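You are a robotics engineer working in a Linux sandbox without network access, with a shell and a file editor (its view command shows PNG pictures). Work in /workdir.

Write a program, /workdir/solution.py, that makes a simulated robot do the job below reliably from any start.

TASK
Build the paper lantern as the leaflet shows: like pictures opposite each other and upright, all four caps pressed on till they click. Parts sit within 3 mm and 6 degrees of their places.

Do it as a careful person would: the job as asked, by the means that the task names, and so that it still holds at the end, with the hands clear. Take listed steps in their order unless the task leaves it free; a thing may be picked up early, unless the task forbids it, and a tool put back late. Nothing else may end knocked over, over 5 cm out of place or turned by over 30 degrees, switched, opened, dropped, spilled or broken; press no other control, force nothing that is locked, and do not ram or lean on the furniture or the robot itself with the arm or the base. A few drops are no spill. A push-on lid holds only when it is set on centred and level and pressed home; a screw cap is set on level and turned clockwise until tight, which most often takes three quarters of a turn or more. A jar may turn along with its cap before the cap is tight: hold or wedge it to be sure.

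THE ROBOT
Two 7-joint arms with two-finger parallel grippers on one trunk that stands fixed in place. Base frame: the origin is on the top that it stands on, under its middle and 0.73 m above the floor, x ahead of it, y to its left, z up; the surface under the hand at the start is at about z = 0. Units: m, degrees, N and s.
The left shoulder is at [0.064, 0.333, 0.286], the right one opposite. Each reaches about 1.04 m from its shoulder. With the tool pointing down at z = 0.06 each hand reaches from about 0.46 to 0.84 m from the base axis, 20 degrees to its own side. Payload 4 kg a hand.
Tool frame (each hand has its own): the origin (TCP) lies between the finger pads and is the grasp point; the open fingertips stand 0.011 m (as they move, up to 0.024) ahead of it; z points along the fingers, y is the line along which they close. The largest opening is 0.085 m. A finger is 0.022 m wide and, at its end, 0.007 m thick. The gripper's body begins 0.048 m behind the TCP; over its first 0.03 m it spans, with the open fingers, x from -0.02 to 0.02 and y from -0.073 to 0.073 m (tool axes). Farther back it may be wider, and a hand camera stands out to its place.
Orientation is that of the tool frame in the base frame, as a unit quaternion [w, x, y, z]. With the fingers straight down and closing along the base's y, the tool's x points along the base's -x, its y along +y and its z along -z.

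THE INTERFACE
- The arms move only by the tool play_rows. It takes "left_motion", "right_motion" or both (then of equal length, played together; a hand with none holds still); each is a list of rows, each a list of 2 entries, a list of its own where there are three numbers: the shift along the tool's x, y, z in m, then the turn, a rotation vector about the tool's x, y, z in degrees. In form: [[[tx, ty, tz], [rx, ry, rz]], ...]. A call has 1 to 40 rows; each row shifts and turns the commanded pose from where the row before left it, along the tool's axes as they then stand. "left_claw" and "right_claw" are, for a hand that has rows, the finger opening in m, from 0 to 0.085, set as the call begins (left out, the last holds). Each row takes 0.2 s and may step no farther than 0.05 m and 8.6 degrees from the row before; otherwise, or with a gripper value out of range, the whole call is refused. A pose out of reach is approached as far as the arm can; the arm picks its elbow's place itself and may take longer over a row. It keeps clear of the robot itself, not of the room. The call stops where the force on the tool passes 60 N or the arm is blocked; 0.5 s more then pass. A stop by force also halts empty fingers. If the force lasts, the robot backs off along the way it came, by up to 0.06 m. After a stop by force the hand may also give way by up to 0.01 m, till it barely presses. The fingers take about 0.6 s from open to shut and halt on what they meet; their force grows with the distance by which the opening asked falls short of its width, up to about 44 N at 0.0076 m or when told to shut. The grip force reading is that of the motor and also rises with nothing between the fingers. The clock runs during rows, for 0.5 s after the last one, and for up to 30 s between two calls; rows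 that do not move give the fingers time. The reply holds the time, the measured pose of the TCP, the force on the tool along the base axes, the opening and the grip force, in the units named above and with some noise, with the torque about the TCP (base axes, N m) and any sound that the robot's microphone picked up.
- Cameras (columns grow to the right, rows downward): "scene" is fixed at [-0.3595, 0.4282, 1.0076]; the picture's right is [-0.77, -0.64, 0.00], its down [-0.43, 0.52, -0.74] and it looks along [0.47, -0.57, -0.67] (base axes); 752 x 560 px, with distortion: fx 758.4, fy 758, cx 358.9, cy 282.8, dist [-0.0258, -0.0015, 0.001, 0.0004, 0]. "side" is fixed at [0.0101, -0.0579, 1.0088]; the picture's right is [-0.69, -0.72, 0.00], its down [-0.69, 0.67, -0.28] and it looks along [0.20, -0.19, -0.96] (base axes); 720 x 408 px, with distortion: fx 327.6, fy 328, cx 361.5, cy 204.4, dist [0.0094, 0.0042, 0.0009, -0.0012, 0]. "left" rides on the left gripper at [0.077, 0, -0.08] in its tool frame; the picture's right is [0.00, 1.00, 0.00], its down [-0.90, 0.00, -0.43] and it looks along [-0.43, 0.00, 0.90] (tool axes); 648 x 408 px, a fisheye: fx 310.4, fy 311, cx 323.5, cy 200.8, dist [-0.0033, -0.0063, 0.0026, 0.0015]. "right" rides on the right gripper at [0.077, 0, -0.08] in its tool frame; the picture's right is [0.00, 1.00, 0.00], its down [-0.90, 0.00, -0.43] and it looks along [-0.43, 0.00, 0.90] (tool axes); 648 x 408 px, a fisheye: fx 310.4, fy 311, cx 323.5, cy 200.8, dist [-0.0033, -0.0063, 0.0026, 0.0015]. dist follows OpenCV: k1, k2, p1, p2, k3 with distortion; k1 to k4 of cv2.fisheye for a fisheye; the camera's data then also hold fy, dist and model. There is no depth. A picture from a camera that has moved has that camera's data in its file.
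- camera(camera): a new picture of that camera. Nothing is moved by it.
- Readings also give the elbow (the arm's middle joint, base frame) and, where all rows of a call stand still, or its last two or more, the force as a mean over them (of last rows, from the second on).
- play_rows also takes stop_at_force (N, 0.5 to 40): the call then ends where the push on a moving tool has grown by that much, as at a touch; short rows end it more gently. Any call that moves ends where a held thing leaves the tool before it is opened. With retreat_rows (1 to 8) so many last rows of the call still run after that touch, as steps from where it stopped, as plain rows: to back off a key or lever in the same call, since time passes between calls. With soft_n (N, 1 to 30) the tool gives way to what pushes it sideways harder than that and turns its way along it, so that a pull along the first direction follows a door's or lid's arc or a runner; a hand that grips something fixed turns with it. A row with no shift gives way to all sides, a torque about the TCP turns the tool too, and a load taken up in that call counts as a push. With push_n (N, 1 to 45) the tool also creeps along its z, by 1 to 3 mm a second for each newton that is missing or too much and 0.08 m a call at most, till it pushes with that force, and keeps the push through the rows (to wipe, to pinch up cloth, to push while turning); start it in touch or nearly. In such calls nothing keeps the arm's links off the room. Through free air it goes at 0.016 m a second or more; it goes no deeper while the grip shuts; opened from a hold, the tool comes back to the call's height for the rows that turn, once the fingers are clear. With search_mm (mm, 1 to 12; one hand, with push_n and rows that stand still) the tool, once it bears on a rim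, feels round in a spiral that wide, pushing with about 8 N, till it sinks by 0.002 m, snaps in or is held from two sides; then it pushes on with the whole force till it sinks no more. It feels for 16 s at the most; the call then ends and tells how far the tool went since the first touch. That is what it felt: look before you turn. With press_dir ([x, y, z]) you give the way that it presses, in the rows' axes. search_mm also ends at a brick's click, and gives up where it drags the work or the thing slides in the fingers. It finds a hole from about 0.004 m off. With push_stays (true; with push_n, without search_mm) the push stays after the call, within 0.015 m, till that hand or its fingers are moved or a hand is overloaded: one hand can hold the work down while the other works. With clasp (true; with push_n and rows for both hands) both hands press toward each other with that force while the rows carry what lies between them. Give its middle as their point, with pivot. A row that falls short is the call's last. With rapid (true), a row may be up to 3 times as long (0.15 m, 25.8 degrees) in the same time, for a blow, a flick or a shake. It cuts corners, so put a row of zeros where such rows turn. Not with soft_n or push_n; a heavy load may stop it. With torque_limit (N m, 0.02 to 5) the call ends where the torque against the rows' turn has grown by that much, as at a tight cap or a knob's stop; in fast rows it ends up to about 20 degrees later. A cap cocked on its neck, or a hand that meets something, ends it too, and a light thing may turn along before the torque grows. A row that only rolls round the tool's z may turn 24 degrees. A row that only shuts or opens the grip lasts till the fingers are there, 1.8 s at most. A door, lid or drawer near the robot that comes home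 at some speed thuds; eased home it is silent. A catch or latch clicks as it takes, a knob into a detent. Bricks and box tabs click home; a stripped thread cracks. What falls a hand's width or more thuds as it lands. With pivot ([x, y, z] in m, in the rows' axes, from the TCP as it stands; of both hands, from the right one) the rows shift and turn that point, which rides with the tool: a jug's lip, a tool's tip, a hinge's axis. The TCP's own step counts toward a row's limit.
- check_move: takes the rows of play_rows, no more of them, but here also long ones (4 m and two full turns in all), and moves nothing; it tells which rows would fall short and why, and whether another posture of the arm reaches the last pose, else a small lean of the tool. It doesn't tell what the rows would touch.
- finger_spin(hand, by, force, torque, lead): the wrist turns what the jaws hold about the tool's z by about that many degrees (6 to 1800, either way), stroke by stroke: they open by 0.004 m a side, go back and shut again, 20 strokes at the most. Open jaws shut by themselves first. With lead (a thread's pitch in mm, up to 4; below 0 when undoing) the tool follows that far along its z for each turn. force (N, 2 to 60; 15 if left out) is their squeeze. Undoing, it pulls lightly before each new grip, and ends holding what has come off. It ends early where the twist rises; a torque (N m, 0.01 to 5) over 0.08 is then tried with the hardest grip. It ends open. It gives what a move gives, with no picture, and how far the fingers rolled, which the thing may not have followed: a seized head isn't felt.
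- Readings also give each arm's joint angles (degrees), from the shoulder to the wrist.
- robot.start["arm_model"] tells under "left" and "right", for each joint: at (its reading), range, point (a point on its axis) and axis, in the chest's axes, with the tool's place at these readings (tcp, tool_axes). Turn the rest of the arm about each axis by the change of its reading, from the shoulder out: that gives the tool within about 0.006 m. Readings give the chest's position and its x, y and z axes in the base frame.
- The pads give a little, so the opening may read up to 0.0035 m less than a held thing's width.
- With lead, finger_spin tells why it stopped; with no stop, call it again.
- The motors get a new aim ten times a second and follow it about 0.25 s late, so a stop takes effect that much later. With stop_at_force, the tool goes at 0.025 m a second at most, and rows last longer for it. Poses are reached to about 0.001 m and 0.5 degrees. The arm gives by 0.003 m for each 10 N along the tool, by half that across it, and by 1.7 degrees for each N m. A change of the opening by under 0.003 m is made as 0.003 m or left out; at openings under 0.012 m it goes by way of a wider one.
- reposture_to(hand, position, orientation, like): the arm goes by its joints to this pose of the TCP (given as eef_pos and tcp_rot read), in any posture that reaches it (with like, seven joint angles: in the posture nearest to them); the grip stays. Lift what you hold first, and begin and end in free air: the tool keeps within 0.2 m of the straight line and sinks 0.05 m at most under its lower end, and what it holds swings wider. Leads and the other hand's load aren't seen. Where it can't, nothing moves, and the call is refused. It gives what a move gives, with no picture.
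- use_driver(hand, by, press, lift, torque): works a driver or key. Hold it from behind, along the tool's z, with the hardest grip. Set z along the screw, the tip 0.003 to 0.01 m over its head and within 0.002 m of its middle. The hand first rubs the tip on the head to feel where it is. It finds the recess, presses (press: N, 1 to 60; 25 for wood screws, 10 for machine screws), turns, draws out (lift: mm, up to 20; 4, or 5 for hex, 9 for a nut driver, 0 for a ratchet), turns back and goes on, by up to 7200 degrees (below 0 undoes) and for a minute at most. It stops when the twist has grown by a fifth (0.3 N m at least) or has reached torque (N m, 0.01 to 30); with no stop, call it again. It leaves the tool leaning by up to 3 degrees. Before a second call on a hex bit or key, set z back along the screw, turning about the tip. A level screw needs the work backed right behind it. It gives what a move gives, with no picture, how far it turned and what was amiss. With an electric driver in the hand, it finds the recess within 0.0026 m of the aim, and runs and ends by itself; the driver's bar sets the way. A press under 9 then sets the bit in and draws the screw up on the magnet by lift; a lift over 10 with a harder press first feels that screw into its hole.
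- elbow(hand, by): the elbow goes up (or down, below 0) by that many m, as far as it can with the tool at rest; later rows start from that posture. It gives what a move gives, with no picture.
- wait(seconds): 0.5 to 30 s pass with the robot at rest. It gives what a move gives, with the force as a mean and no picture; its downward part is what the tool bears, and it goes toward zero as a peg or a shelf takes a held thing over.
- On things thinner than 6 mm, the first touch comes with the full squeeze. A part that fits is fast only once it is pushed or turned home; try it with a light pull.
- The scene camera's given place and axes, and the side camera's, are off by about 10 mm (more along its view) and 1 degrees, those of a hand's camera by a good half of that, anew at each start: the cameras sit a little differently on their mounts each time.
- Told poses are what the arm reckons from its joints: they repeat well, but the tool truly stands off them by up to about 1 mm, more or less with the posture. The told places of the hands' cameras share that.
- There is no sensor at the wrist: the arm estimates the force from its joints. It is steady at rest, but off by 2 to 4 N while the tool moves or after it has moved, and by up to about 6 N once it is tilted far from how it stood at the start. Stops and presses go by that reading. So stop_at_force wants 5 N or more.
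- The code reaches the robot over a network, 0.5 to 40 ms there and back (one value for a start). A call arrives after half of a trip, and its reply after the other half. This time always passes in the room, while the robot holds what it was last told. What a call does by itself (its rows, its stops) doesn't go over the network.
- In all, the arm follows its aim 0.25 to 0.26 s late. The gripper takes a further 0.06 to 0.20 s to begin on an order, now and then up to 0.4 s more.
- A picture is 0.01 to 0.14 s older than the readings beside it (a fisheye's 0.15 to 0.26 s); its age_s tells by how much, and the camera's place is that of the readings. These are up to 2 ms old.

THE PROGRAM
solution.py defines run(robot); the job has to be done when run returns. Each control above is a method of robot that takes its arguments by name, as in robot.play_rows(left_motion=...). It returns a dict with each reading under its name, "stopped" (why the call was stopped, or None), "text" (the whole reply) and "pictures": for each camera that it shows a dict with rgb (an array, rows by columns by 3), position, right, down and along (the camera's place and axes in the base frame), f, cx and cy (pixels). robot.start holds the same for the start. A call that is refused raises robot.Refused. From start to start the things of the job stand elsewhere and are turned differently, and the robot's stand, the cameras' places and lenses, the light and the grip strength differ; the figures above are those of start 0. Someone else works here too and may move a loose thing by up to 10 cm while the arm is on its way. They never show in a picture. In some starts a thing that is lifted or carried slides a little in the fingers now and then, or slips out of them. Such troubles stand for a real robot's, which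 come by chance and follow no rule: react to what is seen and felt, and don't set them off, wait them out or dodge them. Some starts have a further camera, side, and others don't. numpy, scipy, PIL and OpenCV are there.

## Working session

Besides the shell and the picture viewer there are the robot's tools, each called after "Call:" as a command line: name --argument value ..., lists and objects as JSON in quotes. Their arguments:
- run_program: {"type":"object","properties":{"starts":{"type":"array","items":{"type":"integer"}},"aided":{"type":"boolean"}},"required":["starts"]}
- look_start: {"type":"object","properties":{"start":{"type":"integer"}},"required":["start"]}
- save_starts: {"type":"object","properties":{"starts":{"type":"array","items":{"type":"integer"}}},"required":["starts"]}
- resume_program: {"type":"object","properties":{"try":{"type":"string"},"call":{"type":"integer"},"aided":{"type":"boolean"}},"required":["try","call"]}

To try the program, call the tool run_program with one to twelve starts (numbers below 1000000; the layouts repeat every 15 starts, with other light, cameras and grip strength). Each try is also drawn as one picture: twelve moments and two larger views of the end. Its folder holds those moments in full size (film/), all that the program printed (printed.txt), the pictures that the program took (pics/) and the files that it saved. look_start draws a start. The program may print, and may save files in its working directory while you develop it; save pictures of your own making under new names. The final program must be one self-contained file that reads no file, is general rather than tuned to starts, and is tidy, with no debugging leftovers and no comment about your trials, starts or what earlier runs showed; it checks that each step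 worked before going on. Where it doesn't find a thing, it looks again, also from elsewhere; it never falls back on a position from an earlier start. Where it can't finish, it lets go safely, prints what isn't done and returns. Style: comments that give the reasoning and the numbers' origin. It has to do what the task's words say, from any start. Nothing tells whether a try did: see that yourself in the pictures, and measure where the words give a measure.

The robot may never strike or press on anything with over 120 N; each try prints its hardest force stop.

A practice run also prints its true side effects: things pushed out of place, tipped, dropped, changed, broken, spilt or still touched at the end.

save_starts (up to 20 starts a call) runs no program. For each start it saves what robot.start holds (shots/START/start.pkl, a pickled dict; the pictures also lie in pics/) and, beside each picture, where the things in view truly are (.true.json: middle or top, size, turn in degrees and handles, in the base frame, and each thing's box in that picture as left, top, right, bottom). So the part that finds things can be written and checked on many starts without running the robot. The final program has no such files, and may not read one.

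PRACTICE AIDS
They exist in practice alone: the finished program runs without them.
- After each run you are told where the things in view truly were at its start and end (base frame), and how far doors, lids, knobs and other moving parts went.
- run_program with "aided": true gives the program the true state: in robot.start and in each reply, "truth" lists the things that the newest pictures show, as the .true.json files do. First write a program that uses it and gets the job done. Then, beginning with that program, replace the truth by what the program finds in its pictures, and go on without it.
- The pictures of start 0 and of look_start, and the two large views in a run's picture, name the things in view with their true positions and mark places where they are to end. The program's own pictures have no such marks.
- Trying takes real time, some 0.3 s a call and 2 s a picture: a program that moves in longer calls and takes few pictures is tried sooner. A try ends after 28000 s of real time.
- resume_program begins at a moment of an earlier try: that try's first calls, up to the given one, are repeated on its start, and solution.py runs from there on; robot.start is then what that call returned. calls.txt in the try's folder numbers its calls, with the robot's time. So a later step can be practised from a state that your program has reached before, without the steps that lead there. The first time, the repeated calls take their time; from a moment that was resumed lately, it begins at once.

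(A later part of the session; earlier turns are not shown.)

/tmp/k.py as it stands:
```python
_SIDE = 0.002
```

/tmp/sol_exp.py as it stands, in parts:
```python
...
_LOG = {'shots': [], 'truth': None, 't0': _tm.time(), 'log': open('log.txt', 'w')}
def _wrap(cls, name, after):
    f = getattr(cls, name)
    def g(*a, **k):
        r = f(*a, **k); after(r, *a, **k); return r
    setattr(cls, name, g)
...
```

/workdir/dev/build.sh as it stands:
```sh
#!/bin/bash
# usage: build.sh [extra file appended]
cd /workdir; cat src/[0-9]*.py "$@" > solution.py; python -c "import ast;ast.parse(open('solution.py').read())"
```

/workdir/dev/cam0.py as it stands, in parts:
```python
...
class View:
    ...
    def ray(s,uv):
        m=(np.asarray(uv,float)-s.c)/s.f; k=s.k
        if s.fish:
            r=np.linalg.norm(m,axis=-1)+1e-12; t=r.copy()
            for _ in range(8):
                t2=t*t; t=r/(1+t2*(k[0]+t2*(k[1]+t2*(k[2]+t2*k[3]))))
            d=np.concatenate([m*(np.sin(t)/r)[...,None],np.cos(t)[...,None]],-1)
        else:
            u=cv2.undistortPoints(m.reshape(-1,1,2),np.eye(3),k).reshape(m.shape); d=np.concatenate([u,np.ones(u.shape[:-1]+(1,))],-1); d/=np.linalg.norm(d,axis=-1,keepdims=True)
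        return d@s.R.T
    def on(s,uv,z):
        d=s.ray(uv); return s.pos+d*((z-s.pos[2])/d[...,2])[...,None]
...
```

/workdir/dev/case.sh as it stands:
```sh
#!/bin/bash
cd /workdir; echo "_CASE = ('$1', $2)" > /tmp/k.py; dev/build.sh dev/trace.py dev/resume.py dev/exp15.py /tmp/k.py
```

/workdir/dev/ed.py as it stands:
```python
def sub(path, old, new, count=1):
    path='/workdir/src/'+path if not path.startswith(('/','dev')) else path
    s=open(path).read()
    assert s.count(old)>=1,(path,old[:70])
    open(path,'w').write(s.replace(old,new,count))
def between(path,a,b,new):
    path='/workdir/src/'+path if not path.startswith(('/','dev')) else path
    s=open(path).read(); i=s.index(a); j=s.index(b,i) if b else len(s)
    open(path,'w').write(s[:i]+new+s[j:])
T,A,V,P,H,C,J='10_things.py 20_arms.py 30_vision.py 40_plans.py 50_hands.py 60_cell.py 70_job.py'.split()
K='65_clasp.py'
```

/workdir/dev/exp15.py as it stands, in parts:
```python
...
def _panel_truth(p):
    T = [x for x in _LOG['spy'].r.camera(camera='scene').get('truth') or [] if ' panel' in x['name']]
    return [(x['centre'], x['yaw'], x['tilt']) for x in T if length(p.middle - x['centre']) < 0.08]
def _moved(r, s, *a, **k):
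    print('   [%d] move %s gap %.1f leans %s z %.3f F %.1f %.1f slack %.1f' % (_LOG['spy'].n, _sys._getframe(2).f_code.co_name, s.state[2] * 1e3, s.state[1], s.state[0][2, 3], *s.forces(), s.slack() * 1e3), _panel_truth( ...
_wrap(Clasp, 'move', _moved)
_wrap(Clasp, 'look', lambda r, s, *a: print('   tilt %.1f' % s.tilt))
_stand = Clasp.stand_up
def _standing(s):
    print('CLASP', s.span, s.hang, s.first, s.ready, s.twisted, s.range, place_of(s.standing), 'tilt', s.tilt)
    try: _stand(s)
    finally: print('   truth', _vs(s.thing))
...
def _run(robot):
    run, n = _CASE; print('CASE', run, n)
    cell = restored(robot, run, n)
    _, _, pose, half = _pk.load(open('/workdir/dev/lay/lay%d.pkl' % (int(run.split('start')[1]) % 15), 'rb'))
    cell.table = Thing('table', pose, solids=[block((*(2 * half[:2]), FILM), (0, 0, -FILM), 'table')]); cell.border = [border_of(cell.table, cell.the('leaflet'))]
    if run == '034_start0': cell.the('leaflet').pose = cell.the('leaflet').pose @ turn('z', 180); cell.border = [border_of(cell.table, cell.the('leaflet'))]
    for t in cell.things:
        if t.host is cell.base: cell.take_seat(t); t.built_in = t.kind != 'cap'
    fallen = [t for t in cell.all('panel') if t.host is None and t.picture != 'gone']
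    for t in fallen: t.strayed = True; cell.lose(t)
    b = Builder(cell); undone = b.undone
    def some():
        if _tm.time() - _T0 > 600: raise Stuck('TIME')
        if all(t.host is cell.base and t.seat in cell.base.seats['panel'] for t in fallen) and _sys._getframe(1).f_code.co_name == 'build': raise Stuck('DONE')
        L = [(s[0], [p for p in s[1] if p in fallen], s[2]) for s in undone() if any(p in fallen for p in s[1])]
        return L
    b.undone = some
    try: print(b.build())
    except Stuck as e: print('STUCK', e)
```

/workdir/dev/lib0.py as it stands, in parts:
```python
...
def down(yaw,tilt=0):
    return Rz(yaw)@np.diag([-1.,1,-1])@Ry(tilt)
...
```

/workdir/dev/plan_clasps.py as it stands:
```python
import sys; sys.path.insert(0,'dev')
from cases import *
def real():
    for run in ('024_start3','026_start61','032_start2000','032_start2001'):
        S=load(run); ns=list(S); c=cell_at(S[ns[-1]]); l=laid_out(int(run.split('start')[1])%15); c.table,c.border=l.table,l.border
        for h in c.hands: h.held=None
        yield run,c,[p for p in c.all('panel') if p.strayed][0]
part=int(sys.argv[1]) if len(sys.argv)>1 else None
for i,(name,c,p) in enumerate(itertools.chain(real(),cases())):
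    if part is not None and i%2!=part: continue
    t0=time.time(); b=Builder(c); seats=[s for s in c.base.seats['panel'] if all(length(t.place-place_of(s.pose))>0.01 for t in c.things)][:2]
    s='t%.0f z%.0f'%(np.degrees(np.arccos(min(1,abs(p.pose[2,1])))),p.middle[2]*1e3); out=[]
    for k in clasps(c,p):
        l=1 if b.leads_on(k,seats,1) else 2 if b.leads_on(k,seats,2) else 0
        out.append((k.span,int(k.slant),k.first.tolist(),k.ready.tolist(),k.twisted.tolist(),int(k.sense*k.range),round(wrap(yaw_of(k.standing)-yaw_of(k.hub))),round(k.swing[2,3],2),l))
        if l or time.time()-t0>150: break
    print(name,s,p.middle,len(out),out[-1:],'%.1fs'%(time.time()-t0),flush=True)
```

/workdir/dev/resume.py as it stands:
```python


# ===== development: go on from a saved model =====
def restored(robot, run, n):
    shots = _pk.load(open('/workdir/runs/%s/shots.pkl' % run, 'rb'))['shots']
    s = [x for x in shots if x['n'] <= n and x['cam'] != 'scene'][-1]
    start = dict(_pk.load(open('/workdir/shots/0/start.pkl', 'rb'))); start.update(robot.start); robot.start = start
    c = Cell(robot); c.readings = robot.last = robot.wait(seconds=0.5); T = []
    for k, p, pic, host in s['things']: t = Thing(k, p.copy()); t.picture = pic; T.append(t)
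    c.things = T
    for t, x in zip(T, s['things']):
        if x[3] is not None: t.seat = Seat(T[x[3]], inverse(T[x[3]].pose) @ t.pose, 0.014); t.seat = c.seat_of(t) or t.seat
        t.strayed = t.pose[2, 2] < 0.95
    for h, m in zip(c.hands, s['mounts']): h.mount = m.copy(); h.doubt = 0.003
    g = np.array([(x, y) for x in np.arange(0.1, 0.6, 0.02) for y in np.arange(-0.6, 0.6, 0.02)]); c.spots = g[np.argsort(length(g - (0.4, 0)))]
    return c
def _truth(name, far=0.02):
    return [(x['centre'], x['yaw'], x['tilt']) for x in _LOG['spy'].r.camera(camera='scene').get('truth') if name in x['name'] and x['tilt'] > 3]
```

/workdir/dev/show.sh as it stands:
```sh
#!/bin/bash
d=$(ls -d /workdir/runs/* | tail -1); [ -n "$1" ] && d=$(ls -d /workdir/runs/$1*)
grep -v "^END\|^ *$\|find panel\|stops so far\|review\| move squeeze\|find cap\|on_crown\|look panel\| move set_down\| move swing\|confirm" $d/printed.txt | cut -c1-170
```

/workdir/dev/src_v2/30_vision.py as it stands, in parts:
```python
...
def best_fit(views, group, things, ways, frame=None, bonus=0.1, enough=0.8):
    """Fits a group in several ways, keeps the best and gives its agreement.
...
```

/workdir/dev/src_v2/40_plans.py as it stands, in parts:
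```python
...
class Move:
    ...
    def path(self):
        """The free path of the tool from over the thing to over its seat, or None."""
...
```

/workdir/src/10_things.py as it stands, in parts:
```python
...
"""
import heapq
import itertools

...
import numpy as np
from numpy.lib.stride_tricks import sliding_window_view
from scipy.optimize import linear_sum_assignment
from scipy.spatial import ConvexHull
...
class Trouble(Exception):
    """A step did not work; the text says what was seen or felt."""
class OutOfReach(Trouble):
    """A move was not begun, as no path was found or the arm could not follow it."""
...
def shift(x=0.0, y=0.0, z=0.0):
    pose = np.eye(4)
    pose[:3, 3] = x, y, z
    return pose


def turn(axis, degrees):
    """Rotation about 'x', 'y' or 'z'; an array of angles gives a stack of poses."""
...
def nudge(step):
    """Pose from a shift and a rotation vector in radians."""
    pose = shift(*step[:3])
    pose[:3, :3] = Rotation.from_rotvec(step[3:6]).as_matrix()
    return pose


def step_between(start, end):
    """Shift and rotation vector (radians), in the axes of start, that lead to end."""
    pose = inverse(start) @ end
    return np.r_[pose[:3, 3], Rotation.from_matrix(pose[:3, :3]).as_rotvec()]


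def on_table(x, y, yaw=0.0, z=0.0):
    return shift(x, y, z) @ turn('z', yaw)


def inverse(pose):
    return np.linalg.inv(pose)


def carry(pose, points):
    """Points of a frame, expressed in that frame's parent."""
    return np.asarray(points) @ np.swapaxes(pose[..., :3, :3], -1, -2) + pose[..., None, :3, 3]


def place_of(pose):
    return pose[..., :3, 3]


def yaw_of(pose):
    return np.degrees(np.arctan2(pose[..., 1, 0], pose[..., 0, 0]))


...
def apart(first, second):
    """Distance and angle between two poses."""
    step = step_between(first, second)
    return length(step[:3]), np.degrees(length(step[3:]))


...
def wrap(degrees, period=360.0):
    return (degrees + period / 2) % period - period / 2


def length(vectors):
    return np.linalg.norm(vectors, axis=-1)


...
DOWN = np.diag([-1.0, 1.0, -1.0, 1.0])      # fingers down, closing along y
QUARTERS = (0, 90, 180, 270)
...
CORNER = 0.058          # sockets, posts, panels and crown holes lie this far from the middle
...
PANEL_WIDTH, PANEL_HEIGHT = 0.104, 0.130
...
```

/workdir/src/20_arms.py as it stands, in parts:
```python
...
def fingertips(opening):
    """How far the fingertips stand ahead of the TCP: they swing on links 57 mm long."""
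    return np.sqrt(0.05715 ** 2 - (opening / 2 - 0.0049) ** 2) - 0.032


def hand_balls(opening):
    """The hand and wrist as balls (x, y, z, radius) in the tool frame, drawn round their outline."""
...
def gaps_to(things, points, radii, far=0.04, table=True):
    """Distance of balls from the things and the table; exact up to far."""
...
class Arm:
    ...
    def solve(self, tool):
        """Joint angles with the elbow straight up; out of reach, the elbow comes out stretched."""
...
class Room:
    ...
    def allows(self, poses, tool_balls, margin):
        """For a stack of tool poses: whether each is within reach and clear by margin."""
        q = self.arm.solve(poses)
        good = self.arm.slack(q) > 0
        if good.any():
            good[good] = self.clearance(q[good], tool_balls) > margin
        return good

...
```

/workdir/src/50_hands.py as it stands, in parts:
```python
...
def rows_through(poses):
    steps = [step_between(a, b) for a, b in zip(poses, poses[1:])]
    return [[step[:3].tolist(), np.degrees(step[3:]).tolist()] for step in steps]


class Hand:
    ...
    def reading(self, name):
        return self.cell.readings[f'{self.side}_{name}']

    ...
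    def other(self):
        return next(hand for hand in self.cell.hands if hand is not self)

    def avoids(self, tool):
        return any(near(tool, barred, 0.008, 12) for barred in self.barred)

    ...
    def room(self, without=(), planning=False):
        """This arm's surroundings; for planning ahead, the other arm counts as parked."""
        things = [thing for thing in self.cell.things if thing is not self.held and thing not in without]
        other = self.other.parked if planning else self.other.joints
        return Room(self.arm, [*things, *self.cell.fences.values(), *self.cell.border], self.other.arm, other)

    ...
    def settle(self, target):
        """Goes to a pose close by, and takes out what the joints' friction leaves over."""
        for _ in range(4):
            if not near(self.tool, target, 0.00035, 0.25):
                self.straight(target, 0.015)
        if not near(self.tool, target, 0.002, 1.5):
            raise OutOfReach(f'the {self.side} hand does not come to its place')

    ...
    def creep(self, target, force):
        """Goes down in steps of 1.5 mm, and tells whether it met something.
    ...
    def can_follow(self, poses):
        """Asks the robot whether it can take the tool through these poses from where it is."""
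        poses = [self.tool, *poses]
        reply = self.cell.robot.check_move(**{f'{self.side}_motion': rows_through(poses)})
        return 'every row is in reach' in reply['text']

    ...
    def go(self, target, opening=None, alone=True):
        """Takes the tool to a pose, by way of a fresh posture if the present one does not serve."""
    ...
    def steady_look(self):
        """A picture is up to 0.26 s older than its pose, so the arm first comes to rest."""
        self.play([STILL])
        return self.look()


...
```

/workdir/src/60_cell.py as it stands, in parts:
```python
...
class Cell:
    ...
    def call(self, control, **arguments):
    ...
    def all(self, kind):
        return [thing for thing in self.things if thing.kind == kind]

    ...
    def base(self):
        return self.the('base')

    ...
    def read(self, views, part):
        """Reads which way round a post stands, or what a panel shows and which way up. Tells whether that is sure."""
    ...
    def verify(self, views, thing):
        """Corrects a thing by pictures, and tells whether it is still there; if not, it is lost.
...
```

```bash
cd /workdir && cat > src/65_clasp.py <<'EOF'


# ----------------------------------------------------------------------------- standing a panel up

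LEANS = np.arange(-70, 71, 10)      # of a clasping hand, about the line between the fingertips
APART = 0.035       # so far beside the panel, one hand can come or go without the other
# The tool, from where its fingers bear. It is splayed a little, so that they bear near their tips.
FLANK = turn('y', 2) @ turn('z', 180) @ DOWN @ shift(0.011, 0, 0.002 - fingertips(0))
TWISTS = np.array([(-20, 10), (-10, 20), (20, -10), (10, -20), (-30, 0), (0, 30), (30, 0), (0, -30)])


def between(start, end, count):
    """So many states of a clasp, evenly from one to another."""
    step = step_between(start[0], end[0])
    return [(start[0] @ nudge(share * step), *(a + share * (b - a) for a, b in zip(start[1:], end[1:])))
            for share in np.linspace(0, 1, count)]


class Clasp:
    """One way to stand up a panel that has fallen flat, where no finger can get under it.

    The shut fingers of both hands press their sides on two opposite edges, near one end. The panel
    is lifted and swung down. It is too thin to stand alone, so it is leant on a post of the
    lantern, where one hand can take it as usual.
    A hub is a pose midway between the fingertips, with x toward the left hand and z up. A state
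    is a hub, the leans of both hands, and the gap asked for between fingers and panel.
    """

    def __init__(self, cell, panel, yaw, inset, slant, height, flip):
        self.cell, self.thing, self.seat, self.height = cell, panel, None, height
        self.span, side = (PANEL_HEIGHT, PANEL_WIDTH) if yaw else (PANEL_WIDTH, PANEL_HEIGHT)
        self.line = shift(z=PANEL_HEIGHT / 2) @ turn('y', yaw) @ shift(z=side / 2 - inset) @ turn('z', flip)
        self.hub, self.sense = panel.pose @ self.line @ turn('x', -self.tilt), np.sign(self.tilt)
        self.slant = slant * self.sense         # the tilt at which it will lean
        # The hub of the leaning panel, from the foot of what it leans on; x points away from that.
        self.propped = (shift(0.004 + inset * np.sin(np.radians(slant)), 0, (side - inset) * np.cos(np.radians(slant)))
                        @ turn('z', -90 * self.sense))
        self.swing = self.standing = None       # the hubs at which it is swung down and let go
        self.first = self.ready = self.twisted = None       # leans: at the table, and at both ends of a twist
        self.range = None               # by so many degrees both hands can turn on from ready
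        self.state = None               # as last commanded

    @property
    def tilt(self):
        """Degrees by which the panel is swung out from hanging straight down."""
        line = self.thing.pose @ self.line
        return np.degrees(np.arctan2(line[2, 1], line[2, 2]))

    @property
    def landing(self):
        return self.standing @ turn('x', self.slant) @ inverse(self.line)

    @property
    def cost(self):
        """Mainly the degrees by which the panel has to slip between the fingers, as it creeps toward their tips."""
        slip = abs(self.tilt - self.slant) - self.range - self.sense * np.mean(self.first - self.ready)
        return (slip + 0.3 * length(self.first - self.ready) + 15 * (self.twisted == self.ready).any()
                + 0.1 * apart(self.hub, self.swing)[1])

    def tools(self, hub, leans, gap):
        return [hub @ turn('x', lean) @ turn('z', yaw) @ shift(self.span / 2 + gap) @ FLANK
                for lean, yaw in zip(leans, (0, 180))]

    def over(self, hub):
        """A level hub over another, at the height at which the panel is carried and swung."""
        return on_table(*hub[:2, 3], yaw_of(hub), self.height)

    # ---------------------------------------------------------------------------------- planning

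    def free(self, leans, *stops):
        """For each left lean with each right one, whether both arms are free at all stops, each a hub and a gap."""
        free, balls = np.ones([len(some) for some in leans], bool), hand_balls(0)
        for hub, gap in stops:
            arms = []
            for axis, hand, tools in zip((1, 0), self.cell.hands, self.tools(hub, leans, gap)):
                allowed = hand.room([self.thing], planning=True).allows(tools, balls, 0)
                allowed &= gaps_to([self.thing], carry(tools, balls[:, :3]), balls[:, 3], table=False).min(1) > -0.002
                free &= np.expand_dims(allowed & ~np.array([hand.avoids(tool) for tool in tools]), axis)
                arms.append(hand.arm.balls(hand.arm.solve(tools), balls))
            if not free.any():
                break
            (left, radii), (right, _) = arms
            for at in map(tuple, np.argwhere(free)):
                free[at] = (length(left[at[0], :, None] - right[at[1]]) - radii[:, None] - radii).min() > 0.005
        return free

    def pairs(self, *stops):
        """The leans of both hands that are free at all stops."""
        return {tuple(pair) for pair in LEANS[np.argwhere(self.free(np.array([LEANS] * 2), *stops))].tolist()}

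    def clear(self, lines):
        """How far the panel is from other things, for poses of the line between the fingertips."""
        skin = carry(inverse(self.line), self.thing.skin())
        return gaps_to(self.cell.hands[0].room([self.thing]).things, carry(lines, skin), 0, table=False).min(-1)

    def spots(self):
        """Hubs at which the panel leans on the outer edge of a post, off its middle to leave room for a finger."""
        hubs = np.array([self.cell.base.pose @ turn('z', yaw) @ shift(CORNER + 0.01, CORNER + 0.01) @ turn('z', bearing)
                         @ shift(y=aside) @ self.propped for yaw, bearing, aside in
                         itertools.product(QUARTERS, range(5, 90, 20), (-0.025, 0.025))])
        hubs = hubs[np.abs(wrap(yaw_of(hubs) - yaw_of(self.hub))) < 130]
        return hubs[self.clear(hubs @ turn('x', self.slant)) > 0]

    def options(self):
        """For each spot, its best few ways, as copies of this clasp. The carry is not tested here."""
        high = self.over(self.hub)
        firsts = self.pairs(*((shift(z=z) @ self.hub, 0.004) for z in (0.003, 0.05)), (high, 0), (high, APART))
        firsts = [np.array(pair) for pair in firsts if max(map(abs, pair)) <= 50]
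        for self.standing in self.spots() if firsts else ():
            lasts = self.pairs((self.standing, 0.008), (self.over(self.standing), 0.008))
            ways = [copy.copy(self) for out in (0.06, 0.12) if lasts for _ in self.swings(firsts, lasts, out)]
            yield from sorted(ways, key=lambda way: way.cost)[:12:4]

    def swings(self, firsts, lasts, out):
        """Takes on each way to swing the panel down so far out from its spot, where the hands can have the lasts.

        The panel may come down by 20 degrees more than is needed, so their turn has to be able to end early.
        """
        self.swing = self.over(self.standing) @ shift(y=self.sense * out)
        if self.clear(self.swing @ turn('x', np.linspace(self.slant, 100 * self.sense, 6))).min() > 0.005:
            swung = self.pairs((self.swing, 0))
            for self.ready, self.range in itertools.product(map(np.array, swung), (30, 40, 50, 60)):
                way = [tuple(self.ready - self.sense * turned) for turned in range(0, self.range + 1, 10)]
                twisted = [pair for pair in self.ready + TWISTS if tuple(pair) in swung]
                if twisted and swung.issuperset(way) and lasts.issuperset(way[-3:]):
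                    self.twisted = twisted[0]
                    self.first = min(firsts, key=lambda pair: length(pair - self.ready - 20 * self.sense))
                    yield

    def carried(self):
        """States from over the lying panel to where it is swung."""
        return between((self.over(self.hub), self.first, 0), (self.swing, self.ready, 0), 9)

    def can_carry(self):
        """On the way the hands take their new leans, and the panel may turn with either of them."""
        states, tilt = self.carried()[1:], self.tilt
        lines = np.array([hub @ turn('x', tilt + leans - self.first) for hub, leans, _ in states])
        return self.clear(lines).min() > 0.002 and all(self.free(leans[:, None], (hub, 0)) for hub, leans, _ in states)

    # ------------------------------------------------------------------------------------ moving

    def rows(self, states):
        ways = zip(*(self.tools(*state) for state in states))
        return {f'{hand.side}_motion': rows_through(way) for hand, way in zip(self.cell.hands, ways)}

    def move(self, hub=None, leans=None, gap=None):
        """Moves both hands as one. The arms are soft, so the squeeze is set by the gap that is asked for."""
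        start = self.state
        self.state = end = tuple(old if new is None else new for old, new in zip(start, (hub, leans, gap)))
        step = step_between(start[0], end[0])
        count = int(max(length(step[:3]) / 0.008, np.degrees(length(step[3:])) / 2.5,
                        np.abs(end[1] - start[1]).max() / 3, abs(end[2] - start[2]) / 0.004))
        if self.cell.call('play_rows', **self.rows(between(start, end, min(count, 36) + 2) + [end] * 2))['stopped']:
            raise Trouble(f'the hands were stopped at the panel: {self.cell.readings["stopped"]}')

    @property
    def squeeze(self):
        """The force with which the hands press toward each other."""
        left, right = (np.array(hand.reading('contact_force')) for hand in self.cell.hands)
        return (left - right) @ self.state[0][:3, 0] / 2

    @property
    def slack(self):
        """By how much the fingers are farther apart than the panel is wide."""
        left, right = (place_of(hand.tool @ inverse(FLANK)) for hand in self.cell.hands)
        return (left - right) @ self.state[0][:3, 0] - self.span

    def come(self):
        """Brings the hands over the panel, one after the other, and looks whether it is still there."""
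        cell, last = self.cell, self.ready - self.sense * self.range
        self.state = self.over(self.hub), self.first, APART
        stops = [self.state, (self.hub, self.first, 0), *self.carried(), (self.swing, self.twisted, 0),
                 *between((self.swing, self.ready, 0), (self.swing, last, 0), 4), (self.standing, last, 0)]
        try:
            for hand, tool in zip(cell.hands, self.tools(*self.state)):
                hand.go(tool, 0, alone=hand is cell.hands[0])
                hand.settle(tool)
            if 'every row is in reach' not in cell.robot.check_move(**self.rows(stops))['text']:
                raise OutOfReach('the arms cannot clasp the panel that way')
        except OutOfReach:
            for hand, tool in zip(cell.hands, self.tools(*self.state)):
                hand.barred.append(tool)
            raise
        if not cell.verify([hand.steady_look() for hand in cell.hands], self.thing):
            raise Trouble('the panel is not where it was')
        self.hub = self.thing.pose @ self.line @ turn('x', -self.tilt)

    def take(self):
        """Sets the fingers down beside the panel, and closes in till they stop coming and 4 mm more on each side."""
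        self.move(gap=0.005)
        self.move(shift(z=0.015) @ self.hub)
        for hand, tool in zip(self.cell.hands, self.tools(self.hub, self.first, 0.005)):
            hand.settle(shift(z=0.008) @ tool)
            hand.creep(shift(z=-0.006) @ tool, 2)
        self.state = self.hub, self.first, 0.005
        while self.slack - 2 * self.state[2] < 0.008 or self.slack > 0.002:
            if self.slack < -0.004 or self.squeeze > 15:
                raise Trouble('the panel is not between the hands')
            self.move(gap=self.state[2] - 0.001)

    def look(self, expected):
        """Finds how the clasped panel hangs, and where the fingers have crept to on it."""
        panel, hub, views = self.thing, self.state[0], [hand.look() for hand in self.cell.hands]
        ways = [(hub @ turn('x', tilt) @ inverse(self.line), (0.001, 0.003, 0.003, 8, 2, 2), 12)
                for tilt in (expected, *self.sense * np.arange(-10, 155, 12))]
        if best_fit(views, [panel], self.cell.things, ways, ways[0][0] @ self.line, bonus=0.03) < 0.4:
            raise Trouble('the panel is not between the hands')
        self.line = inverse(panel.pose) @ hub @ turn('x', self.tilt)

    def swing_down(self):
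        """Friction keeps the clasped panel from swinging down, and the wrists can turn it part of the way only.

        But while the hands twist against each other their frictions cancel, and under a squeeze of
        7 N it sinks by about 20 degrees a stroke. Tells whether it came to its slant.
        """
        self.look(self.tilt + np.mean(self.ready - self.first))
        for strokes in range(7):
            if abs(self.tilt - self.slant) < self.range + 2 * strokes + 4:
                self.move(leans=self.ready - self.tilt + self.slant)
                self.look(self.slant)
                break
            while self.squeeze > 7.5 and self.state[2] < -0.002:
                self.move(gap=self.state[2] + 0.0005)
            self.move(leans=self.twisted)
            self.move(leans=self.ready)
            self.look(self.tilt - 20 * self.sense)
        return abs(self.tilt - self.slant) < 6

    def stand_up(self):
        self.cell.doubted = self.thing.middle
        self.come()
        try:
            self.take()
            self.move(self.over(self.hub))
            self.move(self.swing, self.ready)
            if not self.swing_down():
                self.cell.hands[0].barred.append(self.tools(self.swing, self.ready, 0)[0])
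                self.move(leans=self.ready)
                self.move(self.over(self.hub), self.first)
                self.move(shift(z=0.012) @ self.hub)
                raise Trouble('the panel would not swing down and was laid back')
            self.move(self.over(self.standing))
            self.move(shift(z=0.002 - self.thing.lowest) @ self.swing @ inverse(self.swing) @ self.state[0])
            self.thing.pose = self.state[0] @ turn('x', self.tilt) @ inverse(self.line)
            self.cell.doubted = self.thing.middle
        finally:
            self.move(gap=0.008)
            self.move(self.over(self.state[0]))


def clasps(cell, panel):
    """The ways to stand a panel up: on its foot, or else on a side, from where one hand can still turn it upright."""
    for yaw, inset in itertools.product((0, 90, -90), (0.02, 0.04)):
        options = [option for way in itertools.product((20, 12), (0.15, 0.23), (0, 180))
                   for option in Clasp(cell, panel, yaw, inset, *way).options()]
        yield from filter(Clasp.can_carry, sorted(options, key=lambda option: option.cost))
EOF
python - <<'EOF'
import sys; sys.path.insert(0,'/workdir/dev')
import os; os.chdir('/workdir')
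from ed import *
sub(T,'import heapq\n','import copy\nimport heapq\n')
sub(T,'from numpy.lib.stride_tricks import sliding_window_view\n','')
sub(K,'self.move(shift(z=0.002 - self.thing.lowest) @ self.swing @ inverse(self.swing) @ self.state[0])','self.move(shift(z=0.002 - self.thing.lowest) @ self.state[0])')
EOF
sed -i 's/round(k.swing\[2,3\],2),l/k.height,round(k.cost),l/' dev/plan_clasps.py
dev/build.sh; export OPENBLAS_NUM_THREADS=1; (timeout 570 python dev/plan_clasps.py 0 > /tmp/p0.txt 2>&1 &) ; timeout 570 python dev/plan_clasps.py 1 > /tmp/p1.txt 2>&1; sleep 5; cat /tmp/p0.txt /tmp/p1.txt | sed 's/np.float64//' | cut -c1-190
```

```text
024_start3 t1 z3 [ 0.535 -0.155  0.003] 1 [(0.104, -20, [-20, 0], [-40, -20], [-60, -10], -30, -24, 0.15, 71, 1)] 2.8s
032_start2000 t19 z20 [0.214 0.23  0.02 ] 0 [] 0.5s
start30010 t10 z41 [0.366 0.143 0.041] 1 [(0.104, 20, [40, 0], [60, 40], [70, 20], 30, -5, 0.23, 74, 1)] 21.6s
start30012 t1 z32 [0.347 0.144 0.032] 1 [(0.104, -20, [20, 0], [40, 0], [60, -10], -30, 65, 0.23, 42, 1)] 14.5s
start30020 t71 z73 [0.249 0.209 0.073] 0 [] 0.5s
start30022 t2 z31 [0.24  0.214 0.031] 0 [] 0.5s
start30031 t3 z7 [ 0.552 -0.126  0.007] 3 [(0.13, 12, [-20, 30], [30, 20], [10, 30], 30, 77, 0.23, 88, 2)] 11.2s
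start30041 t0 z3 [0.314 0.15  0.003] 1 [(0.104, -20, [0, -40], [-10, -30], [10, -40], -30, -60, 0.23, 50, 1)] 6.2s
start30061 t11 z19 [0.51  0.004 0.019] 1 [(0.104, -12, [50, -30], [40, -30], [20, -20], -30, 7, 0.23, 48, 1)] 3.0s
start30071 t0 z3 [0.334 0.132 0.003] 1 [(0.104, 20, [10, -10], [70, 50], [70, 20], 30, -7, 0.23, 141, 1)] 11.8s
start30073 t0 z27 [ 0.241 -0.191  0.027] 1 [(0.104, -12, [10, 30], [0, 20], [-20, 30], -30, -2, 0.23, 63, 1)] 4.7s
026_start61 t12 z17 [ 0.272 -0.015  0.017] 0 [] 16.5s
032_start2001 t0 z3 [ 0.557 -0.098  0.003] 1 [(0.104, 20, [40, 0], [50, -10], [30, 0], 60, 53, 0.23, 20, 1)] 5.8s
start30011 t10 z19 [0.332 0.003 0.019] 1 [(0.13, -20, [-30, 0], [-30, 0], [-10, -10], -30, 11, 0.15, 49, 2)] 29.7s
start30013 t6 z9 [ 0.038 -0.628  0.009] 0 [] 0.3s
start30021 t1 z4 [ 0.15  -0.014  0.004] 0 [] 11.1s
start30030 t0 z3 [ 0.617 -0.153  0.003] 1 [(0.104, 20, [-20, 20], [10, 50], [-10, 60], 30, -2, 0.23, 83, 1)] 6.4s
start30040 t14 z19 [-0.022 -0.203  0.019] 0 [] 0.5s
start30060 t1 z4 [ 0.335 -0.228  0.004] 0 [] 0.8s
start30070 t90 z52 [0.145 0.21  0.052] 0 [] 0.9s
start30072 t0 z3 [0.088 0.185 0.003] 0 [] 11.7s
start30074 t1 z9 [0.138 0.176 0.009] 1 [(0.104, -12, [-20, 10], [-30, -10], [-50, 0], -30, -10, 0.15, 71, 1)] 4.4s
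```

```bash
cd /workdir && python - <<'EOF'
s=open('dev/exp15.py').read()
a=s.index('def _moved'); b=s.index('_wrap(Clasp, \'move\'')
s=s[:a]+'''def _moved(r, s, *a, **k):
    who = _sys._getframe(2).f_code.co_name
    if who != 'take': print('   [%d] go %s gap %.1f leans %s z %.3f F %.1f slack %.1f' % (_LOG['spy'].n, who, s.state[2] * 1e3, s.state[1], s.state[0][2, 3], s.squeeze, s.slack * 1e3), _panel_truth(s.thing) if who == 'stand_up' and s.state[2] > 0.006 else '')
'''+s[b:]
s=s.replace("print('CLASP', s.span, s.hang, s.first,","print('CLASP', s.span, s.slant, s.height, round(s.cost), s.first,")
s=s.replace("print('   tilt %.1f' % s.tilt)","print('   tilt %.1f line %s' % (s.tilt, np.round(place_of(s.line) * 1e3, 1)))")
s=s.replace('> 600','> 900')
open('dev/exp15.py','w').write(s)
EOF
bash dev/case.sh 057_start3004 740
```

```text
(no output)
```

Call:
resume_program --try "057_start3004" --call 740 --aided true

```text
start 3004: the program ran to its end; ended at 1360 s after 260 calls; force stops 0; side effects: none; picture: runs/074_start3004/film.png
truly, at the start (base frame, m): lantern base middle [0.105, -0.169, 0.013], turned -96.0 degrees; battery candle middle [-0.049, -0.154, 0.036], turned 4.0 degrees; grooved post middle [0.178, -0.407, 0.095], turned -61.0 degrees; grooved post middle [0.202, -0.451, 0.095], turned 29.0 degrees; grooved post middle [0.226, -0.495, 0.095], turned -61.0 degrees; grooved post middle [0.25, -0.538, 0.095], turned -151.0 degrees; toadstool panel middle [0.098, 0.025, 0.071], turned -92.0 degrees; fir panel middle [0.143, 0.023, 0.071], turned -92.0 degrees; toadstool panel middle [0.233, 0.02, 0.071], turned -92.0 degrees; fir panel middle [0.188, 0.022, 0.071], turned -92.0 degrees; crown frame middle [0.032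, -0.529, 0.006], turned 106.0 degrees; post cap middle [-0.027, -0.314, 0.011], turned -84.0 degrees; post cap middle [0.26, -0.26, 0.011], turned 152.0 degrees; post cap middle [0.247, -0.119, 0.011], turned 151.0 degrees; post cap middle [-0.107, -0.333, 0.011], turned -5.0 degrees; paper lantern leaflet middle [0.407, -0.204, 0.133], turned -90.0 degrees
truly, at the end (base frame, m): lantern base middle [0.105, -0.169, 0.013], turned -96.0 degrees; battery candle middle [0.104, -0.169, 0.052], turned 27.0 degrees; grooved post middle [0.041, -0.22, 0.097], turned -6.0 degrees; grooved post middle [0.169, -0.118, 0.097], turned 174.0 degrees; grooved post middle [0.156, -0.233, 0.097], turned 83.0 degrees; grooved post middle [0.054, -0.105, 0.097], turned -98.0 degrees; toadstool panel middle [-0.023, -0.203, 0.017], turned 168.0 degrees; fir panel middle [0.098, -0.227, 0.091], turned -6.0 degrees; toadstool panel middle [0.162, -0.176, 0.091], turned -96.0 degrees; fir panel middle [0.112, -0.112, 0.091], turned -6.0 degrees; crown frame middle [0.032, -0.529, 0.006], turned 106.0 degrees; post cap middle [-0.027, -0.314, 0.011], turned -84.0 degrees; post cap middle [0.26, -0.26, 0.011], turned 152.0 degrees; post cap middle [0.247, -0.119, 0.011], turned 151.0 degrees; post cap middle [-0.107, -0.333, 0.011], turned -5.0 degrees; panel rack middle [0.166, 0.023, 0.014], turned -92.0 degrees
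```

```bash
cd /workdir && bash dev/show.sh | head -90
```

```text
CASE 057_start3004 740
  [10] t=1028.7 elbow  ['right hand out of reach, approached as far as the arm can: row 1'] [0.1771, 0.1956, 0.2537] F [0.8, 1.9, 0.7] 0.0853 0.1
CLASP 0.104 -20.0 0.15 61 [10 30] [-20  40] [-30  60] 30 [ 0.191 -0.237  0.103] tilt -90.00000000005741
    [67] come panel(1) 0.69 by [ 1.2 -0.7  0. ] 0.2 err [ 1.1 -0.8 -0.3] 0.3 t90 fir
   [99] go stand_up gap -5.0 leans [10 30] z 0.150 F 9.4 slack -0.3 
   [100] go stand_up gap -5.0 leans [-20  40] z 0.150 F 6.4 slack -0.3 
   tilt -85.9 line [ -0.7  -1.2 106.7]
   [103] go swing_down gap -5.0 leans [-30  60] z 0.150 F 5.6 slack -0.4 
   [104] go swing_down gap -5.0 leans [-20  40] z 0.150 F 6.9 slack -0.2 
   tilt -70.0 line [ -1.   -0.4 105.6]
   [107] go swing_down gap -5.0 leans [-30  60] z 0.150 F 6.0 slack -0.2 
   [108] go swing_down gap -5.0 leans [-20  40] z 0.150 F 6.0 slack -0.2 
   tilt -63.4 line [ -1.3  -1.  104.4]
   [111] go swing_down gap -5.0 leans [-30  60] z 0.150 F 6.3 slack -0.1 
   [112] go swing_down gap -5.0 leans [-20  40] z 0.150 F 7.3 slack 0.1 
   tilt -56.9 line [ -1.7  -0.4 104.3]
   [115] go swing_down gap -5.0 leans [16.902 76.902] z 0.150 F 7.8 slack 0.0 
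   tilt -19.6 line [ -1.7  -0.2 103.4]
   [118] go stand_up gap -5.0 leans [16.902 76.902] z 0.150 F 6.6 slack 0.0 
   [119] go stand_up gap -5.0 leans [16.902 76.902] z 0.102 F 7.5 slack -0.3 
   [120] go stand_up gap 8.0 leans [16.902 76.902] z 0.102 F -1.2 slack 17.1 [([0.199, -0.248, 0.062], 40.0, 20)]
   [121] go stand_up gap 8.0 leans [16.902 76.902] z 0.150 F -0.3 slack 17.0 [([0.199, -0.248, 0.062], 40.0, 20)]
   truth err [0.9 1.9 3.8] -0.2 t20 fir
Going on after this: the panel had to be stood up
MOVE [140] t=1220 right panel [ 0.211 -0.265  0.005] to panel rack cost 87 lean 26/15 cpu 1.0
    [149] fetch panel(1) 0.95 by [0.5 0.1 0. ] 0.0 err [0.2 1.6 3.8] -0.5 t20 fir
    [163] look_at_held panel(1) 0.97 by [ 0.2 -0.2  0.1] 0.1 err [0.6 1.4 4.1] -0.4 t20 fir
  [166] t=1255.1 elbow  ['right hand out of reach, approached as far as the arm can: row 1'] [0.2475, -0.0773, 0.2129] F [-0.4, 1.9, -0.6] 0.0051 31.1
    [169] look_at_held panel(1) 0.98 by [ 0.2 -0.   0. ] 0.1 err [0.2 1.  5. ] -0.2 t2 fir
    [169] look_at_held panel rack(1) 0.84 by [0.9 0.2 0. ] 0.0 err [ 0.1 -0.6  0. ] 0.0 t0 
  [192] t=1282.5 play_rows stopped in row 4 (right hand): the force on the tool changed [] [0.2349, 0.0614, 0.1025] F [-1.4, 3.0, -0.2] 0.0051 31.7
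    [196] check_part panel rack(2) 0.58 by [-0.3 -0.1  0. ] 0.0 err [-0.2 -0.7  0. ] 0.0 t0 
    [196] check_part panel(1) 0.95 by [ 2.  -0.4  0.7] 1.7 err [ 0.3 -0.4  0.7] 0.1 t2 fir
MOVE [196] t=1286 left panel [0.233 0.02  0.007] to base cost 5 lean 2/0 cpu 0.3
    [205] fetch panel rack(2) 0.93 by [-0.1  0.4  0. ] 0.1 err [-0.3 -0.3  0. ] -0.1 t0 
    [205] fetch panel(1) 0.99 by [-0.  -0.3 -0. ] 0.1 err [ 0.2 -0.4  0.7] -0.0 t2 fir
    [220] look_at_held panel(1) 0.91 by [ 0.2 -0.   0.2] 0.1 err [ 0.2 -0.3 -0.1] 0.1 t2 fir
    [225] look_at_held panel(1) 0.93 by [ 0.4 -0.2  0. ] 0.2 err [ 0.1 -0.1  0.4] -0.4 t0 fir
    [225] look_at_held base(8) 0.81 by [-0.1 -0.3  0. ] 0.1 err [-0.1  0.1  0.1] -0.4 t0 
    [257] check_part base(9) 0.79 by [-0.  -0.6  0. ] 0.0 err [-0.2 -0.5  0.1] -0.4 t0 
    [257] check_part panel(1) 0.92 by [-0.1 -0.6  0.1] 0.0 err [-0.8 -0.4  0.1] -0.4 t0 fir
STUCK DONE
real time 204 s, cpu 22 s
```

```bash
cd /workdir && python - <<'EOF'
import sys; sys.path.insert(0,'dev')
from ed import *
between(K, '        for strokes in range(7):', '            while self.squeeze > 7.5', '''        for _ in range(8):
            last = self.ready - self.tilt + self.slant
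            if abs(self.tilt - self.slant) < self.range + 20 and self.can_end(last):
                self.move(leans=last)
                self.look(self.slant)
                break
''')
sub(K, '    def swing_down(self):', '''    def can_end(self, leans):
        """Whether the hands can turn on to these leans and then bring the panel to its spot."""
        hubs = self.swing, self.over(self.standing), self.standing
        return self.free(leans[:, None], *((hub, 0) for hub in hubs)) and self.can_follow(
            [*between(self.state, (self.swing, leans, 0), 4), *((hub, leans, 0) for hub in hubs[1:])])

    def swing_down(self):''')
sub(K, '''            if 'every row is in reach' not in cell.robot.check_move(**self.rows(stops))['text']:''', '''            if not self.can_follow(stops):''')
sub(K, '    def move(self, hub=None', '''    def can_follow(self, states):
        return 'every row is in reach' in self.cell.robot.check_move(**self.rows(states))['text']

    def move(self, hub=None''')
sub(K, 'self.squeeze > 7.5 and', 'self.squeeze > 6.5 and')
EOF
bash dev/case.sh 057_start3003 504
```

```text
(no output)
```

Call:
resume_program --try "057_start3003" --call 504 --aided true

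```text
start 3003: the program ran to its end; ended at 1290 s after 425 calls; force stops 0; side effects: none; picture: runs/075_start3003/film.png
truly, at the start (base frame, m): lantern base middle [0.468, 0.016, 0.013], turned 157.0 degrees; battery candle middle [0.621, -0.165, 0.036], turned -122.0 degrees; grooved post middle [0.37, 0.16, 0.095], turned 90.0 degrees; grooved post middle [0.37, 0.21, 0.095], turned -180.0 degrees; grooved post middle [0.37, 0.26, 0.095], turned 90.0 degrees; grooved post middle [0.37, 0.31, 0.095], turned 0.0 degrees; toadstool panel middle [0.506, -0.322, 0.071], turned 57.0 degrees; fir panel middle [0.468, -0.297, 0.071], turned 57.0 degrees; toadstool panel middle [0.393, -0.249, 0.071], turned 57.0 degrees; fir panel middle [0.431, -0.273, 0.071], turned 57.0 degrees; crown frame middle [0.51, 0.35, 0.006], turned 96.0 degrees; post cap middle [0.639, 0.172, 0.011], turned 50.0 degrees; post cap middle [0.618, -0.009, 0.011], turned 107.0 degrees; post cap middle [0.409, -0.129, 0.011], turned -164.0 degrees; post cap middle [0.636, 0.055, 0.011], turned 165.0 degrees; panel rack middle [0.451, -0.286, 0.014], turned 57.0 degrees
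truly, at the end (base frame, m): lantern base middle [0.468, 0.016, 0.013], turned 157.0 degrees; battery candle middle [0.469, 0.016, 0.052], turned -86.0 degrees; grooved post middle [0.497, -0.061, 0.097], turned 67.0 degrees; grooved post middle [0.437, 0.092, 0.097], turned -114.0 degrees; grooved post middle [0.544, 0.046, 0.097], turned 157.0 degrees; grooved post middle [0.391, -0.014, 0.097], turned -23.0 degrees; toadstool panel middle [0.493, 0.157, 0.003], turned 66.0 degrees; fir panel middle [0.465, -0.295, 0.071], turned 58.0 degrees; toadstool panel middle [0.521, -0.007, 0.091], turned 66.0 degrees; fir panel middle [0.426, -0.271, 0.071], turned 58.0 degrees; crown frame middle [0.51, 0.35, 0.006], turned 96.0 degrees; post cap middle [0.639, 0.172, 0.011], turned 50.0 degrees; post cap middle [0.618, -0.009, 0.011], turned 107.0 degrees; post cap middle [0.409, -0.129, 0.011], turned -164.0 degrees; post cap middle [0.636, 0.055, 0.011], turned 165.0 degrees; post rack middle [0.369, 0.235, 0.012], turned 89.0 degrees
```

```bash
cd /workdir && bash dev/show.sh | grep -v "look_at_held\|check_part\|fetch" | head -90
```

```text
CASE 057_start3003 504
CLASP 0.104 20.0 0.23 83 [-20  20] [10 50] [-10  60] 30 [0.434 0.133 0.103] tilt 90.000000000012
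    [75] come panel(1) 0.83 by [-1.  -2.1  0. ] 0.1 err [-0.6 -2.4 -0.3] 0.1 t90 toadstool
   [109] go stand_up gap -5.0 leans [-20  20] z 0.230 F 6.5 slack -0.4 
   [110] go stand_up gap -5.0 leans [10 50] z 0.230 F 12.3 slack -0.3 
   tilt 112.0 line [  0.3  -1.2 111.9]
   [113] go swing_down gap -4.5 leans [10 50] z 0.230 F 12.1 slack -0.2 
   [114] go swing_down gap -4.0 leans [10 50] z 0.230 F 11.2 slack -0.3 
   [115] go swing_down gap -3.5 leans [10 50] z 0.230 F 10.5 slack -0.3 
   [116] go swing_down gap -3.0 leans [10 50] z 0.230 F 9.4 slack -0.3 
   [117] go swing_down gap -2.5 leans [10 50] z 0.230 F 7.2 slack -0.2 
   [118] go swing_down gap -2.0 leans [10 50] z 0.230 F 7.0 slack -0.2 
   [119] go swing_down gap -2.0 leans [-10  60] z 0.230 F 7.1 slack -0.3 
   [120] go swing_down gap -2.0 leans [10 50] z 0.230 F 7.8 slack 0.0 
   tilt 82.6 line [  0.5  -0.9 111. ]
   [123] go swing_down gap -2.0 leans [-10  60] z 0.230 F 7.3 slack -0.3 
   [124] go swing_down gap -2.0 leans [10 50] z 0.230 F 7.4 slack -0.1 
   tilt 54.2 line [  0.5  -1.2 110.9]
   [127] go swing_down gap -2.0 leans [-10  60] z 0.230 F 6.5 slack -0.4 
   [128] go swing_down gap -2.0 leans [10 50] z 0.230 F 7.7 slack -0.1 
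   tilt 27.5 line [  0.5  -1.1 110.5]
   [132] go swing_down gap -2.0 leans [ 2.507 42.507] z 0.230 F 7.0 slack -0.2 
   tilt 19.4 line [  0.5  -0.2 109.8]
   [135] go stand_up gap -2.0 leans [ 2.507 42.507] z 0.230 F 5.6 slack 0.0 
   [136] go stand_up gap -2.0 leans [ 2.507 42.507] z 0.107 F 6.5 slack 0.1 
   [137] go stand_up gap 8.0 leans [ 2.507 42.507] z 0.107 F -1.1 slack 13.1 []
   [138] go stand_up gap 8.0 leans [ 2.507 42.507] z 0.230 F 0.5 slack 13.0 []
   truth err [-69.1  -5.5  48.1] 7.7 t87 toadstool
Going on after this: the panel had to be stood up
CLASP 0.13 12.0 0.15 63 [-30  10] [0 0] [ 20 -10] 30 [0.443 0.131 0.063] tilt 77.57075738437229
  [190] t=938.5 elbow  ['right hand out of reach, approached as far as the arm can: row 1'] [0.3878, 0.1964, 0.1744] F [0.9, 1.2, 0.9] 0.0 23.3
    [199] come panel(1) 0.92 by [ 0.8  0.5 -0. ] 0.1 err [ 0.1 -0.6  1.2] -0.5 t87 toadstool
   [239] go stand_up gap -5.0 leans [-30  10] z 0.150 F 7.0 slack -0.5 
   [240] go stand_up gap -5.0 leans [0 0] z 0.150 F 9.2 slack -0.5 
   tilt 68.8 line [-12.1  -0.3  64.2]
   [243] go swing_down gap -4.5 leans [0 0] z 0.150 F 7.2 slack -0.5 
   [244] go swing_down gap -4.0 leans [0 0] z 0.150 F 7.2 slack -0.5 
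   [245] go swing_down gap -3.5 leans [0 0] z 0.150 F 5.2 slack -0.5 
   [246] go swing_down gap -3.5 leans [ 20 -10] z 0.150 F 6.3 slack -0.7 
   [247] go swing_down gap -3.5 leans [0 0] z 0.150 F 6.0 slack -0.8 
   tilt 55.0 line [-11.8  -1.5  63.6]
   [250] go swing_down gap -3.5 leans [ 20 -10] z 0.150 F 6.8 slack -0.6 
   [251] go swing_down gap -3.5 leans [0 0] z 0.150 F 5.5 slack -0.7 
   tilt 51.5 line [-11.1  -1.2  63.4]
   [254] go swing_down gap -3.5 leans [ 20 -10] z 0.150 F 6.6 slack -0.9 
   [255] go swing_down gap -3.5 leans [0 0] z 0.150 F 5.3 slack -1.0 
   tilt 48.6 line [-11.2  -1.8  63.2]
   [258] go swing_down gap -3.5 leans [ 20 -10] z 0.150 F 5.9 slack -0.8 
   [259] go swing_down gap -3.5 leans [0 0] z 0.150 F 6.4 slack -1.1 
   tilt 46.5 line [-11.2  -2.2  63.2]
   [262] go swing_down gap -3.5 leans [ 20 -10] z 0.150 F 6.1 slack -0.8 
   [263] go swing_down gap -3.5 leans [0 0] z 0.150 F 5.8 slack -0.8 
   tilt 47.2 line [-11.1  -2.7  63.3]
   [266] go swing_down gap -3.5 leans [ 20 -10] z 0.150 F 6.3 slack -0.7 
   [267] go swing_down gap -3.5 leans [0 0] z 0.150 F 6.4 slack -0.8 
   tilt 44.3 line [-10.7  -2.8  63.3]
   [270] go swing_down gap -3.5 leans [ 20 -10] z 0.150 F 6.2 slack -0.4 
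   [271] go swing_down gap -3.5 leans [0 0] z 0.150 F 6.2 slack -0.7 
   tilt 50.8 line [-10.7  -2.8  63.1]
   [274] go swing_down gap -3.5 leans [ 20 -10] z 0.150 F 7.7 slack -0.9 
   [275] go swing_down gap -3.5 leans [0 0] z 0.150 F 5.5 slack -0.8 
   tilt 45.9 line [-10.7  -3.5  63.1]
   [278] go stand_up gap -3.5 leans [0 0] z 0.150 F 5.5 slack -0.8 
   [279] go stand_up gap -3.5 leans [-30  10] z 0.150 F 3.9 slack -0.2 
   [280] go stand_up gap -3.5 leans [-30  10] z 0.033 F 3.7 slack -0.3 
   [281] go stand_up gap 8.0 leans [-30  10] z 0.033 F -2.2 slack 17.5 []
   [282] go stand_up gap 8.0 leans [-30  10] z 0.150 F -1.3 slack 16.9 []
   truth err [-93.4  37.6 129. ] 71.6 t89 toadstool
Going on after this: the panel would not swing down and was laid back
Going on after this: every way with the panel has failed once
CLASP 0.13 20.0 0.15 74 [-50   0] [0 0] [ 20 -10] 30 [0.406 0.096 0.079] tilt 76.75329110406388
  [332] t=1172.9 elbow  ['right hand out of reach, approached as far as the arm can: row 1'] [0.38, 0.1727, 0.1729] F [1.1, 0.1, 2.1] 0.0 23.7
    [341] come panel(1) 0.93 by [0.7 0.6 0. ] 0.0 err [ 0.2 -0.4  1.6] 0.3 t89 toadstool
   [377] go stand_up gap -5.0 leans [-50   0] z 0.150 F 6.3 slack -0.5 
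   [378] go stand_up gap -5.0 leans [0 0] z 0.150 F 6.0 slack -0.7 
   tilt 76.4 line [30.  -0.5 64.2]
   [381] go swing_down gap -5.0 leans [ 20 -10] z 0.150 F 6.4 slack -0.8 
   [382] go swing_down gap -5.0 leans [0 0] z 0.150 F 6.6 slack -1.0 
   tilt 76.4 line [30.6 -0.6 64.1]
   [385] go swing_down gap -4.5 leans [0 0] z 0.150 F 5.8 slack -1.0 
   [386] go swing_down gap -4.5 leans [ 20 -10] z 0.150 F 5.8 slack -0.9 
   [387] go swing_down gap -4.5 leans [0 0] z 0.150 F 5.9 slack -1.1 
   tilt 76.4 line [30.7 -0.4 64.3]
   [390] go swing_down gap -4.5 leans [ 20 -10] z 0.150 F 6.3 slack -1.0 
   [391] go swing_down gap -4.5 leans [0 0] z 0.150 F 5.4 slack -0.6 
   tilt 76.4 line [30.5  0.3 64.4]
   [394] go swing_down gap -4.5 leans [ 20 -10] z 0.150 F 5.4 slack -1.4 
   [395] go swing_down gap -4.5 leans [0 0] z 0.150 F 5.3 slack -0.8 
   tilt 76.2 line [30.9 -0.3 64.2]
   [398] go swing_down gap -4.5 leans [ 20 -10] z 0.150 F 5.9 slack -1.0 
```

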